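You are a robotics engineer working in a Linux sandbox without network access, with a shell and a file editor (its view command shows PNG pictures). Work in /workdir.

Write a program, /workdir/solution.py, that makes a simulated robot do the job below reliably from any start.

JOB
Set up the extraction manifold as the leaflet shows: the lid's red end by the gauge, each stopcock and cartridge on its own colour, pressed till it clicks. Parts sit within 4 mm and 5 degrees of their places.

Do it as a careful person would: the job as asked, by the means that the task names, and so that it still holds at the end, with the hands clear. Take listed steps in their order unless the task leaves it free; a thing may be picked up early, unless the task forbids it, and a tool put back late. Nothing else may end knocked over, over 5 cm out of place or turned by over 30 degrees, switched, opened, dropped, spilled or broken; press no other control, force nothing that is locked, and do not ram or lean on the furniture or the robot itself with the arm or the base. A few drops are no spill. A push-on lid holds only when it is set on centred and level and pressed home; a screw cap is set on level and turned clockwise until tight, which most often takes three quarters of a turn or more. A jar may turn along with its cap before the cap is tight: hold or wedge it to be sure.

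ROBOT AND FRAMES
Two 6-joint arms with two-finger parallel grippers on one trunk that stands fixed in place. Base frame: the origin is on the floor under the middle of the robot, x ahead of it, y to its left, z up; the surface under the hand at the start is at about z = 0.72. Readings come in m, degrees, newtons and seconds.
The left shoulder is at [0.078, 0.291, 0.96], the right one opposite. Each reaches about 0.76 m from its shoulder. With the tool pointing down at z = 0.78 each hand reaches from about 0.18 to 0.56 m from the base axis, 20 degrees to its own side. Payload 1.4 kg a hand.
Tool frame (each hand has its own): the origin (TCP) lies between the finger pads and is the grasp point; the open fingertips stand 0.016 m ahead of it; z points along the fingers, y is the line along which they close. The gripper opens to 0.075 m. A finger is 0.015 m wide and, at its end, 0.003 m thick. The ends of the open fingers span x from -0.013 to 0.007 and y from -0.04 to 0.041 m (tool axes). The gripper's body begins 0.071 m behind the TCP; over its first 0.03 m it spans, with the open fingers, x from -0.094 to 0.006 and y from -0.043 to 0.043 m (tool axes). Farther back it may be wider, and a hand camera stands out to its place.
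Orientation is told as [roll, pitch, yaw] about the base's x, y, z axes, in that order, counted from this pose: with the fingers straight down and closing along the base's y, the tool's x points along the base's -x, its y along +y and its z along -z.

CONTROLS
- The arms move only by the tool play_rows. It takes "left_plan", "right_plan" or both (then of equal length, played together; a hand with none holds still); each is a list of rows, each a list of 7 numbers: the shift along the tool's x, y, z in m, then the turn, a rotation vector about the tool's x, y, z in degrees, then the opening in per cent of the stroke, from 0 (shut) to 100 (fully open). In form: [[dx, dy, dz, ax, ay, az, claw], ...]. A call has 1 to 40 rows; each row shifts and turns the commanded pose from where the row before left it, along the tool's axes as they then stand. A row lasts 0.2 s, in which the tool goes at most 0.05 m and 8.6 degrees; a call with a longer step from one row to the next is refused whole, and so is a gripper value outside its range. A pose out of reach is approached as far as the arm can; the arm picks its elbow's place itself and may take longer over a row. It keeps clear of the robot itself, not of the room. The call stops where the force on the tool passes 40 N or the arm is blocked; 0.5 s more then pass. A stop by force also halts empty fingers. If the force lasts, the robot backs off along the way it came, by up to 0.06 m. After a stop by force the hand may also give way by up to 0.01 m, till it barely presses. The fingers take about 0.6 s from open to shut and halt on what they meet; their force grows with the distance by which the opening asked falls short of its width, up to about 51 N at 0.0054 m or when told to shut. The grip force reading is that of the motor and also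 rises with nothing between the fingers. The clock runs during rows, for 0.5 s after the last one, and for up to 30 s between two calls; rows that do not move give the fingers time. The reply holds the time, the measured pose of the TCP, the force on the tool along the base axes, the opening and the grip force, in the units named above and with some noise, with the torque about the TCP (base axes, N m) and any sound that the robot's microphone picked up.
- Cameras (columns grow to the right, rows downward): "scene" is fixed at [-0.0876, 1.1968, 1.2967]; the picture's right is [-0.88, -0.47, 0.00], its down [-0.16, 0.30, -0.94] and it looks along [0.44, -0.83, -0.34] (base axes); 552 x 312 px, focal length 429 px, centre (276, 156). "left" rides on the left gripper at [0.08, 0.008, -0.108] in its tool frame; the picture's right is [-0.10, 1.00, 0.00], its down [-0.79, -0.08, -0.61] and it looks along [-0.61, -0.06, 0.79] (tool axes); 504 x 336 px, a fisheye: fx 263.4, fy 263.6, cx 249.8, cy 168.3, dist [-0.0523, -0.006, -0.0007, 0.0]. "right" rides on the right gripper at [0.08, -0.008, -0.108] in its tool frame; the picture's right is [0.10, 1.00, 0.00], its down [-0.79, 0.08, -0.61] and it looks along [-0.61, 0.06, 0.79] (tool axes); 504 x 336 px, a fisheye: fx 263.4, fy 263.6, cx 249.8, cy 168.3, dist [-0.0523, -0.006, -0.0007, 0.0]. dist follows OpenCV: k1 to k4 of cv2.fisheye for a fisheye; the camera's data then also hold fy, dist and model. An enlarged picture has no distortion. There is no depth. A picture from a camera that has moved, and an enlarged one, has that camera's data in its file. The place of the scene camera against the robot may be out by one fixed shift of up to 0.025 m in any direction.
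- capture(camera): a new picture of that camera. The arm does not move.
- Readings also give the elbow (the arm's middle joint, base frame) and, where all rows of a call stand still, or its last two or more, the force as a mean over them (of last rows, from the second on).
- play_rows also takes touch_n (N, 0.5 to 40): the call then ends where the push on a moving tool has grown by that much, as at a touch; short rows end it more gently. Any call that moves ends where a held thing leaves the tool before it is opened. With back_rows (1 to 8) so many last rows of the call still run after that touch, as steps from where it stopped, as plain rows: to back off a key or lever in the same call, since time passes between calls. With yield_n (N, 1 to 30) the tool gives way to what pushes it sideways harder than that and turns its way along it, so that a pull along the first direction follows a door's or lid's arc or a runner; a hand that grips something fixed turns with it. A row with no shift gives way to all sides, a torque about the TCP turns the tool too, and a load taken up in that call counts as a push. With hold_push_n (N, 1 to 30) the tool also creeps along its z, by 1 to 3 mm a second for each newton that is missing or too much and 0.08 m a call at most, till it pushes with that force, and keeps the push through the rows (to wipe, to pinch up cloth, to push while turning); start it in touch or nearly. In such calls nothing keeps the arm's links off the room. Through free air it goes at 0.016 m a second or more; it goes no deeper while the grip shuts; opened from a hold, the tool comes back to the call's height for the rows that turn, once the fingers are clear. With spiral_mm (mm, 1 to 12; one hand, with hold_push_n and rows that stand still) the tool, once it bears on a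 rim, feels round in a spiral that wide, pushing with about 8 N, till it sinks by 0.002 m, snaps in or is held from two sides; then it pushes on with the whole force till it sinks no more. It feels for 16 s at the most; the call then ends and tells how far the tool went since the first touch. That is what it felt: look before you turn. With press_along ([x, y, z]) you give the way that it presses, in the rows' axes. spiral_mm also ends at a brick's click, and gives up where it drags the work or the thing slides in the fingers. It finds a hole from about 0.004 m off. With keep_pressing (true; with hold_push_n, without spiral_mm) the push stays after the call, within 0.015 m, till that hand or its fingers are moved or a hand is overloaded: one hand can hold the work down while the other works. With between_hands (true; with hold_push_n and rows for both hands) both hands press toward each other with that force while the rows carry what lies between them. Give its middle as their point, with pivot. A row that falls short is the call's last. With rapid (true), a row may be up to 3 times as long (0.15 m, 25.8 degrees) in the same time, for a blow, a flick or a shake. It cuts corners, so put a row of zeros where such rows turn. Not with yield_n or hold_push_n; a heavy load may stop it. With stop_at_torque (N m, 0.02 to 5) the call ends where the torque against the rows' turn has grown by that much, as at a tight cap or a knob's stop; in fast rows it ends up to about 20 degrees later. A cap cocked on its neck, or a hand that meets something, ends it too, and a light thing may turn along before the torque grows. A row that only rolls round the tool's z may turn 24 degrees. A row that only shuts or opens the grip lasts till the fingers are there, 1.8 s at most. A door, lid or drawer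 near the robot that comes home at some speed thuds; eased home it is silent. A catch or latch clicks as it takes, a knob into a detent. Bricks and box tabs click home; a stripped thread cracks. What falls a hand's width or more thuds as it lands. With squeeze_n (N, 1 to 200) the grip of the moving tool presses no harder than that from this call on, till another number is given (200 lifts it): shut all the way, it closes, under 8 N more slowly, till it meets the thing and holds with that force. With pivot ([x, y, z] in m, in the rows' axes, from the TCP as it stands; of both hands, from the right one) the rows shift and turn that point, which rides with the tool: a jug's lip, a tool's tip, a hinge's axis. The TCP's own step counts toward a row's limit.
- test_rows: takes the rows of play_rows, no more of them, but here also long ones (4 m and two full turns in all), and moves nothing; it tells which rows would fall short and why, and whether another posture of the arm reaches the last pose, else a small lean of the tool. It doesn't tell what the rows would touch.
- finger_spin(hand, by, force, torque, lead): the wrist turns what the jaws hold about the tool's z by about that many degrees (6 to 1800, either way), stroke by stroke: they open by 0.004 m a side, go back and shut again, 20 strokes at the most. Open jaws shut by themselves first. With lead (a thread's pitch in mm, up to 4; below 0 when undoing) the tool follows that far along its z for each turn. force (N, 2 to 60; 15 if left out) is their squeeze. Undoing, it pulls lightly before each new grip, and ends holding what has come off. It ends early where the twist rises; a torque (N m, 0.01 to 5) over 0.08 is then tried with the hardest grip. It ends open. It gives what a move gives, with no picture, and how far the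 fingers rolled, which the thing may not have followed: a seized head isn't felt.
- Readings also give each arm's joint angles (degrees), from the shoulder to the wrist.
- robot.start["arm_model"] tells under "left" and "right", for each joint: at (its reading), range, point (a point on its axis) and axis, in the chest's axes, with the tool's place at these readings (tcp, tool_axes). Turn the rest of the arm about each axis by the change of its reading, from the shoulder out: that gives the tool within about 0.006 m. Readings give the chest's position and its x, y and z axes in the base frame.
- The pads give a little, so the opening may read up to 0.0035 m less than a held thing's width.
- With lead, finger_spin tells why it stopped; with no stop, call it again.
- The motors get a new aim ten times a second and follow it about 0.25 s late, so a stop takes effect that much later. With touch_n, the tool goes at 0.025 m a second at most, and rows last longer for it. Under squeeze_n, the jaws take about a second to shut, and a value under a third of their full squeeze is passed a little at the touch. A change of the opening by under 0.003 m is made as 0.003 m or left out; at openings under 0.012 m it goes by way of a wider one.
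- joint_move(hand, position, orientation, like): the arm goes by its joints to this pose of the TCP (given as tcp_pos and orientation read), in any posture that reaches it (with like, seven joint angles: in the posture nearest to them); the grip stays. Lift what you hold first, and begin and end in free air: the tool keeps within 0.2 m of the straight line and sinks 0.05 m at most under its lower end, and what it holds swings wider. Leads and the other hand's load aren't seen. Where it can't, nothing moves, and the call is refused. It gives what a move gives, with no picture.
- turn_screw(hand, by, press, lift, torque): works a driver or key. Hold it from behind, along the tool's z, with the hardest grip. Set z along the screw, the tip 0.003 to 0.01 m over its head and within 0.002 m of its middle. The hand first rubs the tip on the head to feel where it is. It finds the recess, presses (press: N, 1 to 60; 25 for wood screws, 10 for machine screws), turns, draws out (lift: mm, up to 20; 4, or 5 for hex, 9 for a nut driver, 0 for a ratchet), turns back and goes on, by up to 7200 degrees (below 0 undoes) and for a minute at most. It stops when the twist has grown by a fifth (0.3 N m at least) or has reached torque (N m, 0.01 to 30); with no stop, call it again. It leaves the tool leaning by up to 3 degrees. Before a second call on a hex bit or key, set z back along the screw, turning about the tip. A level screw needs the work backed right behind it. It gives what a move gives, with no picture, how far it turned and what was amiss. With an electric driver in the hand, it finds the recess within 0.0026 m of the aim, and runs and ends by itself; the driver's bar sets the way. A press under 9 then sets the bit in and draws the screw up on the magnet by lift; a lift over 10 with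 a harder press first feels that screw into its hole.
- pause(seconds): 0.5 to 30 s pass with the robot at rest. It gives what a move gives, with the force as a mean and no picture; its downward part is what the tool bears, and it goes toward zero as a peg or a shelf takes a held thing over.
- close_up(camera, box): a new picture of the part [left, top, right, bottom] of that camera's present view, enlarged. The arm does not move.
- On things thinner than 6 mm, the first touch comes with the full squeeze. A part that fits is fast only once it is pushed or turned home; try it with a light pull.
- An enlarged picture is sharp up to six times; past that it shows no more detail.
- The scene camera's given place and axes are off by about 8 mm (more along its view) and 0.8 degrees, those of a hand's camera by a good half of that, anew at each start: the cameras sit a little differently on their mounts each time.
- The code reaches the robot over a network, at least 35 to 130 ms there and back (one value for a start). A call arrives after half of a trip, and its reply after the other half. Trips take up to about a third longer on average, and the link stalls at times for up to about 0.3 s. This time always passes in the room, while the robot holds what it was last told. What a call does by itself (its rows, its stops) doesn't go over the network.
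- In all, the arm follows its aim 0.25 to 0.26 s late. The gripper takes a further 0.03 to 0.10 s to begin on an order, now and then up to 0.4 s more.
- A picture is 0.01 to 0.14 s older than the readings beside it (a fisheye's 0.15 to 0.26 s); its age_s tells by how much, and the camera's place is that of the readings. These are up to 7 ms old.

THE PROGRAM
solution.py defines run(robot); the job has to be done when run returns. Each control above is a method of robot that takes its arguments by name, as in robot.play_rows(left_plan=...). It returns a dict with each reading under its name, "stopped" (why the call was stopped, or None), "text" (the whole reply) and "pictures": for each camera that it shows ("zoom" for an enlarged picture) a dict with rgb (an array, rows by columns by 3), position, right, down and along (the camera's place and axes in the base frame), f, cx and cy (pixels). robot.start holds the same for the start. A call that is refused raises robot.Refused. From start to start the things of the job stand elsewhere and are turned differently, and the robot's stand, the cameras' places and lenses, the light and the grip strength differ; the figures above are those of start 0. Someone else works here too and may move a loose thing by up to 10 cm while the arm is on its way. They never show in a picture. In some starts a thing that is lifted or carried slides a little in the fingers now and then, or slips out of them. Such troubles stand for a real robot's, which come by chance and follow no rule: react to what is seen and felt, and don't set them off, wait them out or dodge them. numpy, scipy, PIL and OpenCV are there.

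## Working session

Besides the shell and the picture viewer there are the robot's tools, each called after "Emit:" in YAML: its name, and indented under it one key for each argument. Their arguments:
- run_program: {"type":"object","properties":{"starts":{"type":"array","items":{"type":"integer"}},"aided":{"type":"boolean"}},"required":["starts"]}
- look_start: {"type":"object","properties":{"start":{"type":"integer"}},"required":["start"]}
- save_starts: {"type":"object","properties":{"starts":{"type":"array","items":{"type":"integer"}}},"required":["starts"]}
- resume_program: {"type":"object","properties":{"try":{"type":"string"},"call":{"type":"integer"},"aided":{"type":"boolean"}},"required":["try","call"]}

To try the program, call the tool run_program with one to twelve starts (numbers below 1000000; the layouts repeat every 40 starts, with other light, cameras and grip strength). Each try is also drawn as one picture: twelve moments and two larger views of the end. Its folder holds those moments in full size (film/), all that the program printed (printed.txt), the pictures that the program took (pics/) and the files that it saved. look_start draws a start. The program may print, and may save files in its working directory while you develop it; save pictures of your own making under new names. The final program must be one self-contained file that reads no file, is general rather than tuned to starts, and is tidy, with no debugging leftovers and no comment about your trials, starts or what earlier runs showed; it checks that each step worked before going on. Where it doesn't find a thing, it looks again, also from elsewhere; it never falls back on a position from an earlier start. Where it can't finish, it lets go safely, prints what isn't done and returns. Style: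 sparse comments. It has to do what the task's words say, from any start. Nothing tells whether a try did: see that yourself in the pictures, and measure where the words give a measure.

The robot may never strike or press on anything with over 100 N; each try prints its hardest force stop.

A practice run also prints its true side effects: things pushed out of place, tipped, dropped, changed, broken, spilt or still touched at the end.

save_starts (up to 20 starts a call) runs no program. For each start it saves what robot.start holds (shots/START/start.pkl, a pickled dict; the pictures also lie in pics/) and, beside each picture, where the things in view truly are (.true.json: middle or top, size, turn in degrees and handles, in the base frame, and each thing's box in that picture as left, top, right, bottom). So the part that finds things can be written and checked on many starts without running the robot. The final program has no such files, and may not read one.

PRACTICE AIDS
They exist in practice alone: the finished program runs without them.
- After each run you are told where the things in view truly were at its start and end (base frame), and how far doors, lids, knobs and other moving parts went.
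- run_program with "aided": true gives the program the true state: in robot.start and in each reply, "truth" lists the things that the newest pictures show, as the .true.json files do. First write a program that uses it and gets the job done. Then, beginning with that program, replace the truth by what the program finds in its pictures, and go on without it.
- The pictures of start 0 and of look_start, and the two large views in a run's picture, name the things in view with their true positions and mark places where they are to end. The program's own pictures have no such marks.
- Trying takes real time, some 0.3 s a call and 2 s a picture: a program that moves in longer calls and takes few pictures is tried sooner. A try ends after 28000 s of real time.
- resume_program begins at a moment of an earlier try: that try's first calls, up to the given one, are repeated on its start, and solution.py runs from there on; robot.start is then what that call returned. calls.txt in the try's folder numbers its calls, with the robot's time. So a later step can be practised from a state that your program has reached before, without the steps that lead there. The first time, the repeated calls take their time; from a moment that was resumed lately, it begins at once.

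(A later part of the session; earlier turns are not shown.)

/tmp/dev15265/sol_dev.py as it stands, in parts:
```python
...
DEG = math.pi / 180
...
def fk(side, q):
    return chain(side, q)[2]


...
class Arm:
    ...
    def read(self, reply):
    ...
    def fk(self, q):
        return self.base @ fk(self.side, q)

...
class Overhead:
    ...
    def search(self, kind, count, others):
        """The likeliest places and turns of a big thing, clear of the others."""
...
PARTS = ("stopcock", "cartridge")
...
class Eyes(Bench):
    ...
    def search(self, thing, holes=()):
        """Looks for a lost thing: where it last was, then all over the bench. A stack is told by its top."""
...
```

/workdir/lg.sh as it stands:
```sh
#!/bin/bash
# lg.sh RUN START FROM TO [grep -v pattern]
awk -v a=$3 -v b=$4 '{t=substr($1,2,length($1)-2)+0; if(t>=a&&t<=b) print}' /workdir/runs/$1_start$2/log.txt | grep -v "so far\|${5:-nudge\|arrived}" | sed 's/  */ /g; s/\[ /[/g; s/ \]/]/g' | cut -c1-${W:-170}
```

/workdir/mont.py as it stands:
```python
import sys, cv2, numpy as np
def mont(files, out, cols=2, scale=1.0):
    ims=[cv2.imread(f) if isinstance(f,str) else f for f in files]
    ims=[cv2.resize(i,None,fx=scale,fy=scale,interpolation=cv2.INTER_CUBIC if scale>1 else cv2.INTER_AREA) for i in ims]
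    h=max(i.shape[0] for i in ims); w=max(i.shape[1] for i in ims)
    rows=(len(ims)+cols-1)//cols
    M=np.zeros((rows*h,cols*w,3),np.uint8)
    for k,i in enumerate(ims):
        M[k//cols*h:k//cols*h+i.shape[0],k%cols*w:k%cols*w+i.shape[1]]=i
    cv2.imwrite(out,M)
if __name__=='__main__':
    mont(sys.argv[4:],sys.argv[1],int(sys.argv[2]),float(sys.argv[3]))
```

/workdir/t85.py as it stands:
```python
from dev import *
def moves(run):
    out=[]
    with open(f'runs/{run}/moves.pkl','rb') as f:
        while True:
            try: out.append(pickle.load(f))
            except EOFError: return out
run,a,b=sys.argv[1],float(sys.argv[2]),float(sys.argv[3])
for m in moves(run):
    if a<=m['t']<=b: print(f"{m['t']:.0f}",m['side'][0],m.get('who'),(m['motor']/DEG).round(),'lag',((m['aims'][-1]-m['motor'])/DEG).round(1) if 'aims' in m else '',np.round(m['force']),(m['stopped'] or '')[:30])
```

```bash
cd /workdir; W=170 ./lg.sh 030 79 586 660 "nudge\|arrived\|anchored" | head -40; python3 t85.py 030_start79 595 625
```

```text
[588] fit59 lid lid q0.76 [0.1 0.06 0.83] [-0.27 -0.17 -0.2]
[588] LID True [-1.09 -2.85 3.37] [-0.25 0.04 0.05]
[588] CHECKPOINT lid call 359 cpu 42 wall 774
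[588] == red stopcock 0 5
[588] leg right 13.44 tilt -90 [11.4 3.05 0.] w0.0047 to None [0.44 0.01 0.73]
[588] travel left 16 [25. -22. 112. 75. 90. 0.]
[596] travel right 19 [26.09 22.83 126.47 26.45 94.39 -48.64]
[600] fit60 spot red stopcock q0.74 [0.57 0.85 -0.65] [1.01 3.02 -0.89]
[603] fit61 spot red stopcock q0.82 0.84/168 0.82/167 [0.41 -0.09 0.36] [0.04 -0.67 0.14]
[604] aimed 1 [0.5 0.14] [0.19 0.09 -0.11]
[607] aimed 1 [0.33 0.66] [0.26 -0.07 -0.03]
[610] shut 0.0032 [-1.94 -0. -2.4] -0.5087
[612] fit62 hold red stopcock q0.64 [0.61 -0.53 -7.06] [9.96 -8.31 0.94]
[612] seat 1.458 None -120 0
[612] travel right 25 [28.46 60.67 71.92 37.91 70.05 58.23]
[618] SAYS heard: thud
[621] lowered [2.58 1.22 3.37]
[624] leave 0 -0.05 -0.1 -0.3 -2
[625] leg right 6.635 tilt 55 [10.62 6.13 35.67] w0.013 to stopcock rack [0.41 -0.13 0.73]
[625] travel left 6 [0. -22. 112. 75. 90. 0.]
[628] travel right 31 [59.42 57.91 76.26 46.07 124.43 -90.71]
[635] fit63 spot red stopcock q0.82 [2.44 1.13 -0.67] [-33.11 19.97 -2.48]
[635] leg right 6.922 tilt 62 [12.25 -1.61 41.9] w0.013 to stopcock rack [0.41 -0.13 0.73]
[635] travel right 3 [58.23 59.55 69.71 52.97 117.55 -89.15]
[639] fit64 spot red stopcock q0.80 0.81/188 0.80/168 [0.75 -0.29 -0.43] [7.37 -4.82 0.24]
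[639] aimed 0 [0.15 -0.89] [-0.27 -0.16 0.34]
[641] aimed 0 [0.78 -0.07] [-0.16 -0.34 0.34]
[645] shut 0.0112 [1.04 0. -0.32] 0.3763
[646] fit65 hold red stopcock q0.81 [-0.34 0.07 0.3] [-7.15 4.96 0.18]
[646] seat 0.3113 stopcock rack 135 0
[646] travel right 29 [19.48 30. 152.64 -64.65 73.69 -8.7]
[654] watch left 0.2723
[654] travel left 10 [32.49 16.19 113.23 21.81 64.53 9.95]
[657] fit66 sight red stopcock q0.79 0.75/137 0.85/122 [0.41 0.31 -0.01] [1.04 0.61 -24.58]
[657] fit66 sight stopcock rack q0.78 0.76/310 0.83/204 [1.76 -0.93 -0.26] [-0.04 -0.46 -0.06]
596 l None [ 25. -22. 112.  74.  91.   1.] lag  [ 3. -1.  3.] 
600 r None [ 26.  22. 127.  26.  92. -48.] lag  [ 0. -1.  1.] 
603 r follow [ 26.  28. 128.  20.  93. -47.] lag [ 0.1  1.2  0.1 -1.   0.3  0.4] [-0. -1.  2.] 
604 r nudge [ 26.  28. 128.  20.  93. -47.] lag [ 0.   1.2  0.1 -1.1  0.5 -0.6] [-1. -0.  2.] 
606 r follow [ 26.  30. 128.  17.  93. -47.] lag [-0.   1.2  0.4 -1.1  0.2 -0.2] [ 1. -0.  2.] 
607 r nudge [ 26.  30. 128.  16.  93. -47.] lag [ 0.1  1.2  0.4 -1.2  0.6  0.7] [ 0. -1.  2.] 
608 r follow [ 25.  32. 128.  16.  93. -47.] lag [ 0.   1.7 -0.  -0.5  0.2  0.3] [0. 0. 4.] 
610 r grip [ 25.  32. 129.  16.  93. -47.] lag [ 0.   1.5 -0.  -0.5  0.2  0.2] [-1.  0.  5.] 
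612 r follow [ 26.  28. 128.  20.  93. -47.] lag [-0.1 -1.  -0.7  0.4  0.1  0.2] [ 1.  1. -3.] 
618 r None [28. 60. 73. 37. 69. 59.] lag  [-6. -4.  2.] 
620 r follow [28. 61. 72. 38. 68. 59.] lag [ 0.2  1.9 -1.1  0.7 -0.7 -0.6] [-7. -4.  2.] 
621 r press [28. 62. 72. 38. 68. 59.] lag [ 0.2  2.7 -0.3  0.6  2.2 -0.7] [-6. -3.  5.] 
622 r press [28. 62. 72. 38. 68. 59.] lag [-0.   0.8  0.3 -0.2  0.9  0.1] [-3. -2.  2.] 
624 r grip [28. 62. 72. 38. 68. 59.] lag [-0.1  0.8  0.3 -0.2  0.7  0.1] [-1. -0.  0.] 
```

```bash
cd /workdir; R=runs/030_start42; S=runs/030_start79; python3 mont.py v/b.png 4 0.7 $R/f117_spot0.jpg $R/f121_hold0.jpg $R/f122_spot0.jpg $R/f123_search0.jpg $R/f123_search1.jpg $R/f123_search2.jpg $S/f061_spot1.jpg $S/f062_hold0.jpg; cat t101.py
```

```text
from dev import *
import sys
cp=sorted(glob.glob(f'runs/{sys.argv[1]}/cp_*.pkl'),key=lambda s:float(s.split('_')[-1][:-4]))
t=float(sys.argv[2]) if len(sys.argv)>2 else 1e9
J=restore(None,[c for c in cp if float(c.split('_')[-1][:-4])<=t][-1])
for t in J.things: print(t, t.at(), 'axis',t.axis,'yaw',round(yaw_of(t.pose)/DEG), t.host, t.fast, t.lost)
print(len(J.posts), J.outline)
```

View /workdir/v/b.png

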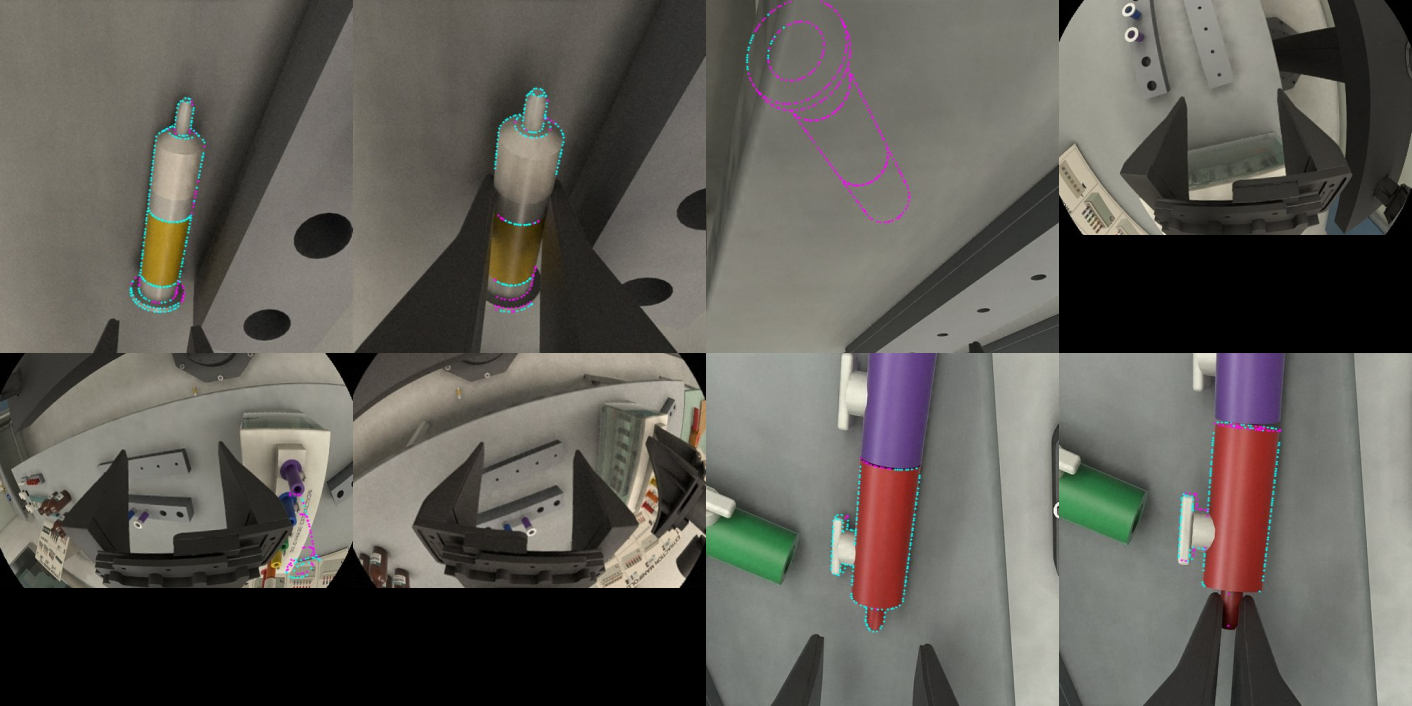

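View /workdir/v/map.png

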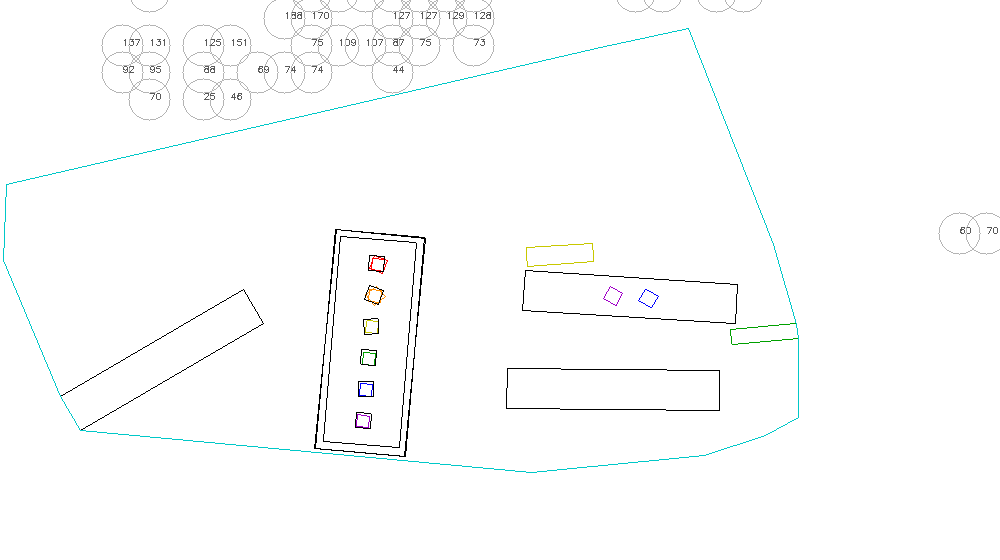

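```bash
cd /workdir; cat > t123.py <<'E'
from dev import *
import re
def nums(s): return [float(x) for x in re.findall(r'-?\d+\.?\d*(?:e-?\d+)?',s)]
rows=[]
for f in sorted(glob.glob('runs/02[2-8]_start*/log.txt')+glob.glob('runs/030_start*/log.txt')):
    L=open(f).read().split('\n'); thing=None
    for i,l in enumerate(L):
        if '] == ' in l: thing=l.split('== ')[1].split()[1]
        if '] leg ' in l: leg=l
        if '] seat ' in l and ' None ' in l and thing in PARTS:
            side=leg.split()[2]
            q=None;low=None;d=None;miss=False
            for m in L[i+1:i+60]:
                if '] seat ' in m or '] == ' in m: break
                if low is None and f'travel {side}' in m: q=nums(m.split('[')[2])
                if '] lowered' in m and low is None: low=nums(m.split('[')[2])
                if low and 'not where' in m: miss=True
                if low and ' spot ' in m and d is None: d=nums(m.split('[')[2]); 
                if miss and ' search ' in m and float(re.search(r' q(\d\.\d+)',m).group(1))>.5: d=nums(m.split('[')[2]); break
                if '] shut' in m: break
            if q and low and d:
                T=fk(side,np.array(q)*DEG)
                rows.append((thing,f[5:17],l.split()[0],leg.split()[5],round(math.asin(abs(T[2,1]))/DEG),round(math.acos(-T[2,2])/DEG),low[2],round(math.hypot(*d[:2])),miss))
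for k in PARTS:
    R=[r for r in rows if r[0]==k]
    print(k,len(R))
    for lo,hi in (0,5),(5,10),(10,15),(15,20),(20,30),(30,90):
        print(' lean',lo,hi,sorted(r[7] for r in R if lo<=r[4]<hi))
for r in rows:
    if r[8] or r[7]>12: print(r)
E
python3 t123.py
```

```text
stopcock 72
 lean 0 5 [1, 1, 1, 1, 2, 2, 2, 2, 2, 2, 3, 3, 3, 3, 3, 4, 4, 4, 4, 4, 5, 5, 6, 7, 7, 8, 8, 9, 10, 10, 10, 10, 11, 14, 14, 14, 15, 17]
 lean 5 10 [2, 3, 9, 12]
 lean 10 15 [1, 1, 2, 4, 5, 5, 6, 8]
 lean 15 20 [1, 3, 5, 5, 11, 11, 12]
 lean 20 30 [1, 1, 1, 2, 4, 5, 9, 29, 58]
 lean 30 90 [0, 4, 5, 7, 7, 7]
cartridge 66
 lean 0 5 [4, 4, 5, 5, 6, 7, 7]
 lean 5 10 [1, 1, 1, 2, 2, 3, 3, 4, 4, 4, 4, 4, 5, 5, 6, 6, 7, 8, 8]
 lean 10 15 [1, 3, 9, 13, 14]
 lean 15 20 [0, 2, 2, 3, 4, 4, 7]
 lean 20 30 [0, 2, 3, 5, 6, 6, 8, 10, 11, 13, 15, 17, 18, 18, 22, 40]
 lean 30 90 [1, 3, 5, 10, 14, 17, 19, 20, 20, 24, 30, 32]
('cartridge', '022_start14/', '[1622]', '-42', 22, 50, -0.11, 18, False)
('stopcock', '022_start16/', '[740]', '-75', 27, 32, 1.93, 58, True)
('stopcock', '022_start18/', '[489]', '-180', 0, 9, -0.94, 17, False)
('stopcock', '022_start45/', '[565]', '-180', 2, 7, -3.65, 14, False)
('stopcock', '022_start48/', '[1096]', '90', 29, 29, -4.42, 29, True)
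('cartridge', '023_start22/', '[1423]', '80', 14, 15, 3.78, 14, False)
('cartridge', '023_start25/', '[1420]', '132', 23, 50, 2.41, 18, False)
('cartridge', '023_start25/', '[1649]', '-42', 30, 53, 1.25, 14, False)
('cartridge', '023_start30/', '[1288]', '120', 22, 41, 2.13, 17, False)
('cartridge', '028_start268', '[1349]', '-42', 36, 54, 1.63, 32, True)
('cartridge', '028_start268', '[1762]', '-42', 29, 52, 1.97, 40, True)
('cartridge', '028_start268', '[1864]', '-42', 30, 53, 2.93, 17, False)
('cartridge', '028_start269', '[1399]', '-42', 30, 53, 2.16, 20, True)
('stopcock', '028_start32/', '[801]', '-180', 1, 35, 0.89, 14, False)
('cartridge', '028_start32/', '[1560]', '-42', 37, 56, 0.53, 30, True)
('cartridge', '028_start32/', '[1658]', '-42', 30, 53, -0.62, 24, False)
('cartridge', '028_start39/', '[2451]', '-42', 23, 50, 0.56, 15, False)
('cartridge', '030_start119', '[1804]', '-42', 29, 53, 1.26, 22, True)
('cartridge', '030_start119', '[1901]', '132', 14, 47, 2.55, 13, False)
('cartridge', '030_start309', '[1270]', '-42', 30, 53, 1.61, 20, False)
('stopcock', '030_start42/', '[838]', '-180', 1, 13, 1.32, 14, False)
('cartridge', '030_start42/', '[1055]', '105', 28, 34, 1.74, 13, True)
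('stopcock', '030_start76/', '[682]', '-180', 1, 42, 4.07, 15, False)
('cartridge', '030_start79/', '[2015]', '-42', 37, 55, 1.41, 19, False)
```

```bash
cd /workdir; W=150 ./lg.sh 030 119 41 350 "nudge\|arrived\|anchored\|travel\|watch\|aimed" | head -90; W=150 ./lg.sh 030 40 560 604 "nudge\|arrived\|anchored\|watch\|aimed"
```

```text
[41] things 23
[41] CHECKPOINT survey call 33 cpu 17 wall 129
[41] == carrier 0 2.2
[41] leg left 10.06 tilt 40 [28.41 2.26 70.02] w0.032 to tank [0.61 0.04 0.76]
[66] fit1 spot carrier q0.48 [6.46 -9.13 0.48] [0.19 0.34 -0.31]
[66] leg left 11.02 tilt 40 [28.41 2.26 70.02] w0.032 to tank [0.61 0.04 0.76]
[74] fit2 spot carrier q0.52 0.50/216 0.54/249 [0.81 -1.17 -0.6] [-0.15 0.19 -0.06]
[89] shut 0.0333 [-0.27 -0. 0.99] 0.3677
[92] fit3 hold carrier q0.28 [0.28 0.26 0.19] [0.47 0.12 0.33]
[92] seat 5.007 tank 180 0.03
[108] fit4 sight carrier q0.59 0.65/730 0.39/219 [0.41 0.1 0.07] [0.59 0.1 0.41]
[108] fit4 sight tank q0.64 0.64/180 0.73/26 [-1.47 -1.08 1.29] [-0.22 0.32 -0.24]
[116] tilting [-1 1] [4.86 -12.83 3.18] [-8.83 -2.06 0.24]
[118] tilting [-1 1] [-17.89 -1.92 3.23] [-8.21 -1.46 -1.8]
[119] tilting [-1 1] [-16.77 -2.86 -1.49] [-7.89 2.11 -1.98]
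[121] tilting [-1 1] [-16.8 6.68 6.37] [-7.71 2.65 -1.61]
[122] tilting [-1 1] [-15.29 8.86 -1.7] [0.59 1.96 -1.24]
[124] fit5 hold carrier q0.35 [-0.66 -1.01 0.55] [-0.42 0.19 -0.14]
[124] sunk [-5.48 -6.67 -17.35 -18.54]
[130] fit6 sight carrier q0.55 0.62/751 0.32/221 [-0.07 -0.17 0.87] [-0.49 -0.2 -0.36]
[130] fit6 sight tank q0.62 0.65/181 0.05/3 [2.34 0.02 -0.37] [0.21 -0.06 -0.64]
[137] tilting [1 1] [-5.93 -6.31 -1.44] [-7.36 2.65 0.19]
[139] tilting [1 1] [17.59 -16.46 -1.47] [-8.4 2.04 1.96]
[140] tilting [1 1] [18.28 -16.81 -0.73] [-8.81 -0.96 2.41]
[142] tilting [1 1] [10.23 1.04 -8.16] [-7.18 -0.44 1.31]
[144] tilting [1 1] [8.03 0.94 -16.42] [0.28 -0.61 0.88]
[146] fit7 hold carrier q0.51 [-1.72 -3.57 2.68] [-7.22 1.84 -1.39]
[146] sunk [-1.72 1.17 -31.88 -28.99]
[153] fit8 sight carrier q0.60 0.63/756 0.53/244 [-0.21 1.58 0.49] [0.44 0.27 0.76]
[153] fit8 sight tank q0.61 0.60/183 0.70/40 [-3.86 -1.47 0.02] [-0.36 0.44 0.64]
[174] tilting [1 -1] [-5.22 16.95 -0.74] [6.82 3.44 -0.03]
[178] tilting [1 -1] [16.24 13.31 -2.37] [7.08 2.32 0.85]
[182] tilting [1 -1] [18.83 14.14 -3.17] [6.6 0. 1.26]
[185] tilting [1 -1] [18.68 -2.58 -4.08] [3.45 -0.27 1.51]
[189] tilting [1 -1] [18.73 -3.45 -23.94] [0.6 -1.51 2.43]
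[191] fit9 hold carrier q0.32 [-1.22 -0.9 1.03] [-0.24 1.39 -0.51]
[191] sunk [-27.44 -25.77 -25.53 -23.86]
[194] lowered [4.05 14.38 26.38]
[197] lowered [6.26 13.02 14.05]
[200] lowered [4.96 12.82 24.66]
[203] lowered [5.2 12.26 25.69]
[206] lowered [4.77 10.85 22.67]
[209] lowered [4.63 11.81 27.11]
[212] lowered [4.79 9.19 22.33]
[213] TROUBLE the carrier did not go right down [0.62 0.05 0.82]
[216] seat 7.641 tank 180 0.03
[220] fit10 sight carrier q0.34 0.35/729 0.33/246 [-0.7 0.94 1.25] [0.26 1.17 -0.13]
[220] fit10 sight tank q0.59 0.61/166 0.42/4 [3.7 0.6 7.64] [-0.17 -0.1 0.14]
[220] seat 11.01 None 90 0
[232] lowered [-1.62 6.01 -5.51]
[234] leave 0 -0.05 -0.1 -0.3 -2
[236] leg left 22.79 tilt 10 [-3.63 2.19 71.35] w0.032 to None [0.59 0.3 0.72]
[244] fit11 spot carrier q0.15 [6.23 -0.84 1.34] [-0.01 0.03 0.03]
[244] TROUBLE the carrier is not where it was [0.61 0.33 0.75]
[261] fit12 search carrier q0.89 0.92/337 0.88/354 0.90/345 [0.62 -33.8 0.55] [0.03 0.15 -22.53]
[261] leg left 17.34 tilt 20 [-5.41 2.02 71.55] w0.032 to None [0.62 0.33 0.72]
[265] fit13 spot carrier q0.82 [-0.4 -0.07 -0.52] [0.08 -0.02 -0.12]
[267] fit14 spot carrier q0.86 0.83/309 0.90/338 [-0.08 0. -0.37] [-0.04 0.02 0.07]
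[276] shut 0.0329 [0.08 0. -0.42] -0.04167
[277] fit15 hold carrier q0.80 [-0.33 -0.17 0.69] [-0.02 0.29 0.19]
[277] seat 0.7717 None 90 0
[283] lowered [0.36 1.1 0.29]
[286] leave 0 -0.05 -0.1 -0.3 -2
[288] leg left 12.48 tilt 40 [28.41 2.26 70.02] w0.032 to tank [0.61 0.04 0.76]
[297] fit16 spot carrier q0.82 [-0.33 1.25 0.26] [0.21 0.31 0.26]
[300] fit17 spot carrier q0.86 0.82/216 0.91/251 [0.66 -0.24 0.37] [0.03 0.04 -0.21]
[314] shut 0.0333 [-0.57 -0. 1.08] -0.2166
[317] fit18 hold carrier q0.86 [0.3 -0.53 -0.57] [-0.03 1.29 -0.23]
[317] seat 5.867 tank 180 0.03
[324] fit19 sight carrier q0.83 0.83/707 0.87/223 [0.04 0.2 0.03] [0.05 0.12 0.09]
[324] fit19 sight tank q0.60 0.62/177 0.57/32 [-0.6 0.91 2.11] [0.36 0.29 -0.57]
[324] seat 6.267 tank 180 0.03
[326] fit20 sight carrier q0.86 0.86/711 0.87/222 [-0.08 -0.06 -0.02] [-0.01 -0.22 -0.1]
[326] fit20 sight tank q0.60 0.61/168 0.61/34 [-1.41 -3.28 0.38] [-0.43 -0.07 -0.01]
[335] tilting [1 1] [-6.96 -6.99 -0.69] [-7.88 2.77 -0.13]
[336] tilting [1 1] [5.84 -10.95 -2.16] [-8.12 2.03 0.71]
[338] tilting [1 1] [7.22 -8.47 -7.16] [-8.11 -0.51 0.3]
[339] tilting [1 1] [3.32 1. -11.89] [-7.87 -0.25 -0.47]
[341] tilting [1 1] [4.74 0.41 -28.4] [0.1 -1.36 -0.16]
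[342] fit21 hold carrier q0.83 [0.21 0.31 -0.09] [0.26 -0.22 0.13]
[342] sunk [-33.89 -32.96 -32.15 -31.22]
[345] lowered [3.11 -0.44 8.56]
[346] leave 0 -0.05 -0.1 -0.3 -2
[348] fit22 sight carrier q0.91 1.00/91 0.88/129 [-0.58 1.04 -1.68] [0.67 -0.51 0.07]
[348] fit22 sight tank q0.58 0.56/270 0.69/78 [0.49 0.45 -1.27] [0.94 0.06 -0.08]
[348] SEATED carrier [0.14 0.71 -0.42] [-0.58 0.27 0.14]
[348] CHECKPOINT carrier call 182 cpu 29 wall 473
[348] == vial 0 5
[348] leg left 0.472 tilt 45 [-1.39 10.59 88.36] w0.016 to carrier [0.61 -0.01 0.73]
[562] fit58 lid lid q0.82 [-0.41 1.67 -0.11] [0.11 0.1 -0.21]
[562] LID True [-1.18 0.55 0.28] [0.1 -0.08 -1.29]
[562] CHECKPOINT lid call 377 cpu 42 wall 777
[562] == red stopcock 0 5
[562] STUCK the red stopcock can't be reached
[565] == orange stopcock 0 5
[565] leg right 9.877 tilt -180 [11.39 -2.55 20.5] w0.041 to None [0.35 0.07 0.73]
[565] travel left 11 [0. -22. 112. 75. 90. 0.]
[570] travel right 15 [57.72 59.93 58.2 58.89 86.45 -35.06]
[574] fit59 spot orange stopcock q0.86 [1.5 -0.27 1.69] [4.55 -0.08 -0.91]
[576] fit60 spot orange stopcock q0.88 0.88/181 0.90/170 [-0.13 0.61 -0.18] [0.42 -0.1 0.08]
[585] shut 0.0403 [-1.47 -0. -3.22] 0.1753
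[586] fit61 hold orange stopcock q0.74 [-0.62 0.15 2.7] [-0.46 -3.93 3.39]
[586] TROUBLE the orange stopcock can't be set down with this grip [0.32 0.09 0.75]
[589] TROUBLE the orange stopcock can't be set down with this grip [0.33 0.09 0.77]
[591] TROUBLE the orange stopcock can't be set down with this grip [0.33 0.09 0.78]
[591] TROUBLE the orange stopcock can't be set down with this grip [0.33 0.09 0.78]
[591] TROUBLE the orange stopcock can't be set down with this grip [0.33 0.09 0.78]
[591] TROUBLE the orange stopcock can't be set down with this grip [0.33 0.09 0.78]
[591] TROUBLE the orange stopcock can't be set down with this grip [0.33 0.09 0.78]
[591] TROUBLE the orange stopcock can't be set down with this grip [0.33 0.09 0.78]
[591] TROUBLE the orange stopcock can't be set down with this grip [0.33 0.09 0.78]
[591] TROUBLE the orange stopcock can't be set down with this grip [0.33 0.09 0.78]
[602] == yellow stopcock 0 5
[602] leg right 5.641 tilt 70 [10.49 -6.06 40.38] w0.013 to lid [0.5 0.14 0.85]
[602] travel right 37 [-24.38 30.25 120.79 34.41 70.75 86.27]
```

```bash
cd /workdir; W=150 ./lg.sh 030 42 40 112 "nudge\|arrived\|anchored\|travel\|watch\|aimed" | head -40;  W=150 ./lg.sh 030 42 350 450 "nudge\|arrived\|anchored\|travel\|watch\|aimed\|urged" | head -40; grep -h "sight tank\|spot tank" runs/030_start42/log.txt | cut -c1-120
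```

```text
[42] things 24
[42] CHECKPOINT survey call 33 cpu 16 wall 128
[42] == carrier 0 2.2
[42] leg left 0.9391 tilt 10 [-3.63 0. 71.71] w0.032 to tank [0.42 0.14 0.73]
[63] fit1 spot carrier q0.79 [-1.06 1.41 0.09] [0.29 0.06 0.18]
[66] fit2 spot carrier q0.77 0.80/292 0.76/280 [-0.04 -0.8 -0.11] [0.11 0.05 0.06]
[73] shut 0.0315 [-0.39 -0. -0.31] -0.9142
[75] fit3 hold carrier q0.75 [-0.12 -1.18 0.74] [0.36 -0.1 0.1]
[75] seat 0.4529 tank 180 0
[90] fit4 sight carrier q0.85 0.85/790 0.83/187 [0.16 0.13 -0.08] [0.01 -0.11 -0.07]
[90] fit4 sight tank q0.70 0.66/98 0.90/40 [1.54 0.65 -1.67] [-0.05 -0.21 -0.06]
[96] tilting [-1 1] [9.51 -9.04 1.94] [-8.18 -3.16 0.02]
[98] tilting [-1 1] [-5.6 -6.89 0.02] [-7.94 -1.86 0.13]
[99] tilting [-1 1] [-5.25 -7.4 -3.34] [-7.6 0.84 0.21]
[101] tilting [-1 1] [-3.15 3.53 -5.62] [-7.14 0.67 0.37]
[102] tilting [-1 1] [-4.35 3.25 -22.77] [0.5 1.23 0.03]
[104] fit5 hold carrier q0.83 [0.06 -0.07 -0.01] [-0.09 -0.23 0.02]
[104] sunk [-31.39 -31.16 -30.49 -30.27]
[109] lowered [1.46 -0.4 1.1]
[111] leave 0 -0.05 -0.1 -0.3 -2
[350] leave 0 -0.05 -0.1 -0.3 -2
[352] fit43 sight vial q0.73 0.82/159 0.69/235 [-0.57 1.69 1.96] [0.07 1.59 0.13]
[352] fit43 sight carrier q0.80 0.91/59 0.80/691 [-0.2 1.08 1.11] [0.05 0.16 -0.03]
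[352] SEATED vial [0.1 1.69 1.01] [1.36 0.46 0.16]
[352] CHECKPOINT vial call 255 cpu 37 wall 559
[352] == lid 0 2.2
[352] leg right 1.474 tilt 40 [8.41 0.76 35.19] w0.028 to tank [0.42 0.14 0.83]
[358] fit44 spot lid q0.83 [0.71 0.92 -0.82] [0.12 0.11 -0.06]
[360] fit45 spot lid q0.82 0.84/254 0.82/305 [0.25 -1.31 -0.39] [0.06 0.11 -0.06]
[367] shut 0.0281 [1.51 -0. 0.08] 0.2349
[369] fit46 hold lid q0.73 [-0.48 0.06 0.28] [1.01 0.26 0.26]
[369] seat 0.5304 tank 0 0
[385] fit47 sight lid q0.71 0.70/625 0.73/325 [-0. 0.1 -0.04] [0.21 0.01 -0.01]
[385] fit47 sight tank q0.60 0.62/176 [2.72 0.32 1.16] [0.51 -0.29 -0.54]
[392] lowered [-0.89 0.68 2.66]
[395] leave 0 -0.05 -0.1 -0.3 -2
[397] fit48 lid lid q0.79 [-0.46 0.53 0.38] [0.14 0.31 0.34]
[412] fit49 lid lid q0.86 [3.4 -2.08 1.49] [-0.32 -0.43 0.25]
[416] push left [-1. 0. -0.] tool z [0. 0. -1.] x [-0.42 -0.91 -0.] gap 0.009 [39.42 11.51 118.44 53.17 89.53 -79.92]
[427] fit50 lid lid q0.85 [-0.11 0.07 -0.32] [0.14 0.17 -0.31]
[427] LID True [-2. 0.61 1.56] [-0.25 0.04 0.28]
[433] fit51 lid lid q0.83 [-0.96 1.85 -0.26] [0.29 0.27 -0.04]
[438] push left [-0. 1. 0.01] tool z [-0.24 0.11 -0.96] x [0.97 0.11 -0.23] gap 0.006 [16.66 26.36 97.7 44.3 86.34 16.7]
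[448] fit52 lid lid q0.84 [-0.52 -1.4 -0.14] [-0. 0.04 0.7]
[448] LID True [-0.39 0.25 1.16] [-0.5 -0.3 0.94]
[448] CHECKPOINT lid call 313 cpu 40 wall 661
[448] == red stopcock 0 5
[448] leg left 0.6805 tilt 30 [1.28 -9.71 39.53] w0.013 to lid [0.51 0.14 0.85]
[90] fit4 sight tank q0.70 0.66/98 0.90/40 [ 1.54  0.65 -1.67] [-0.05 -0.21 -0.06]
[113] fit6 sight tank q0.56 0.44/188 0.91/75 [ 0.71 -0.52  2.46] [-0.17  0.38 -0.26]
[385] fit47 sight tank q0.60 0.62/176 [2.72 0.32 1.16] [ 0.51 -0.29 -0.54]
```

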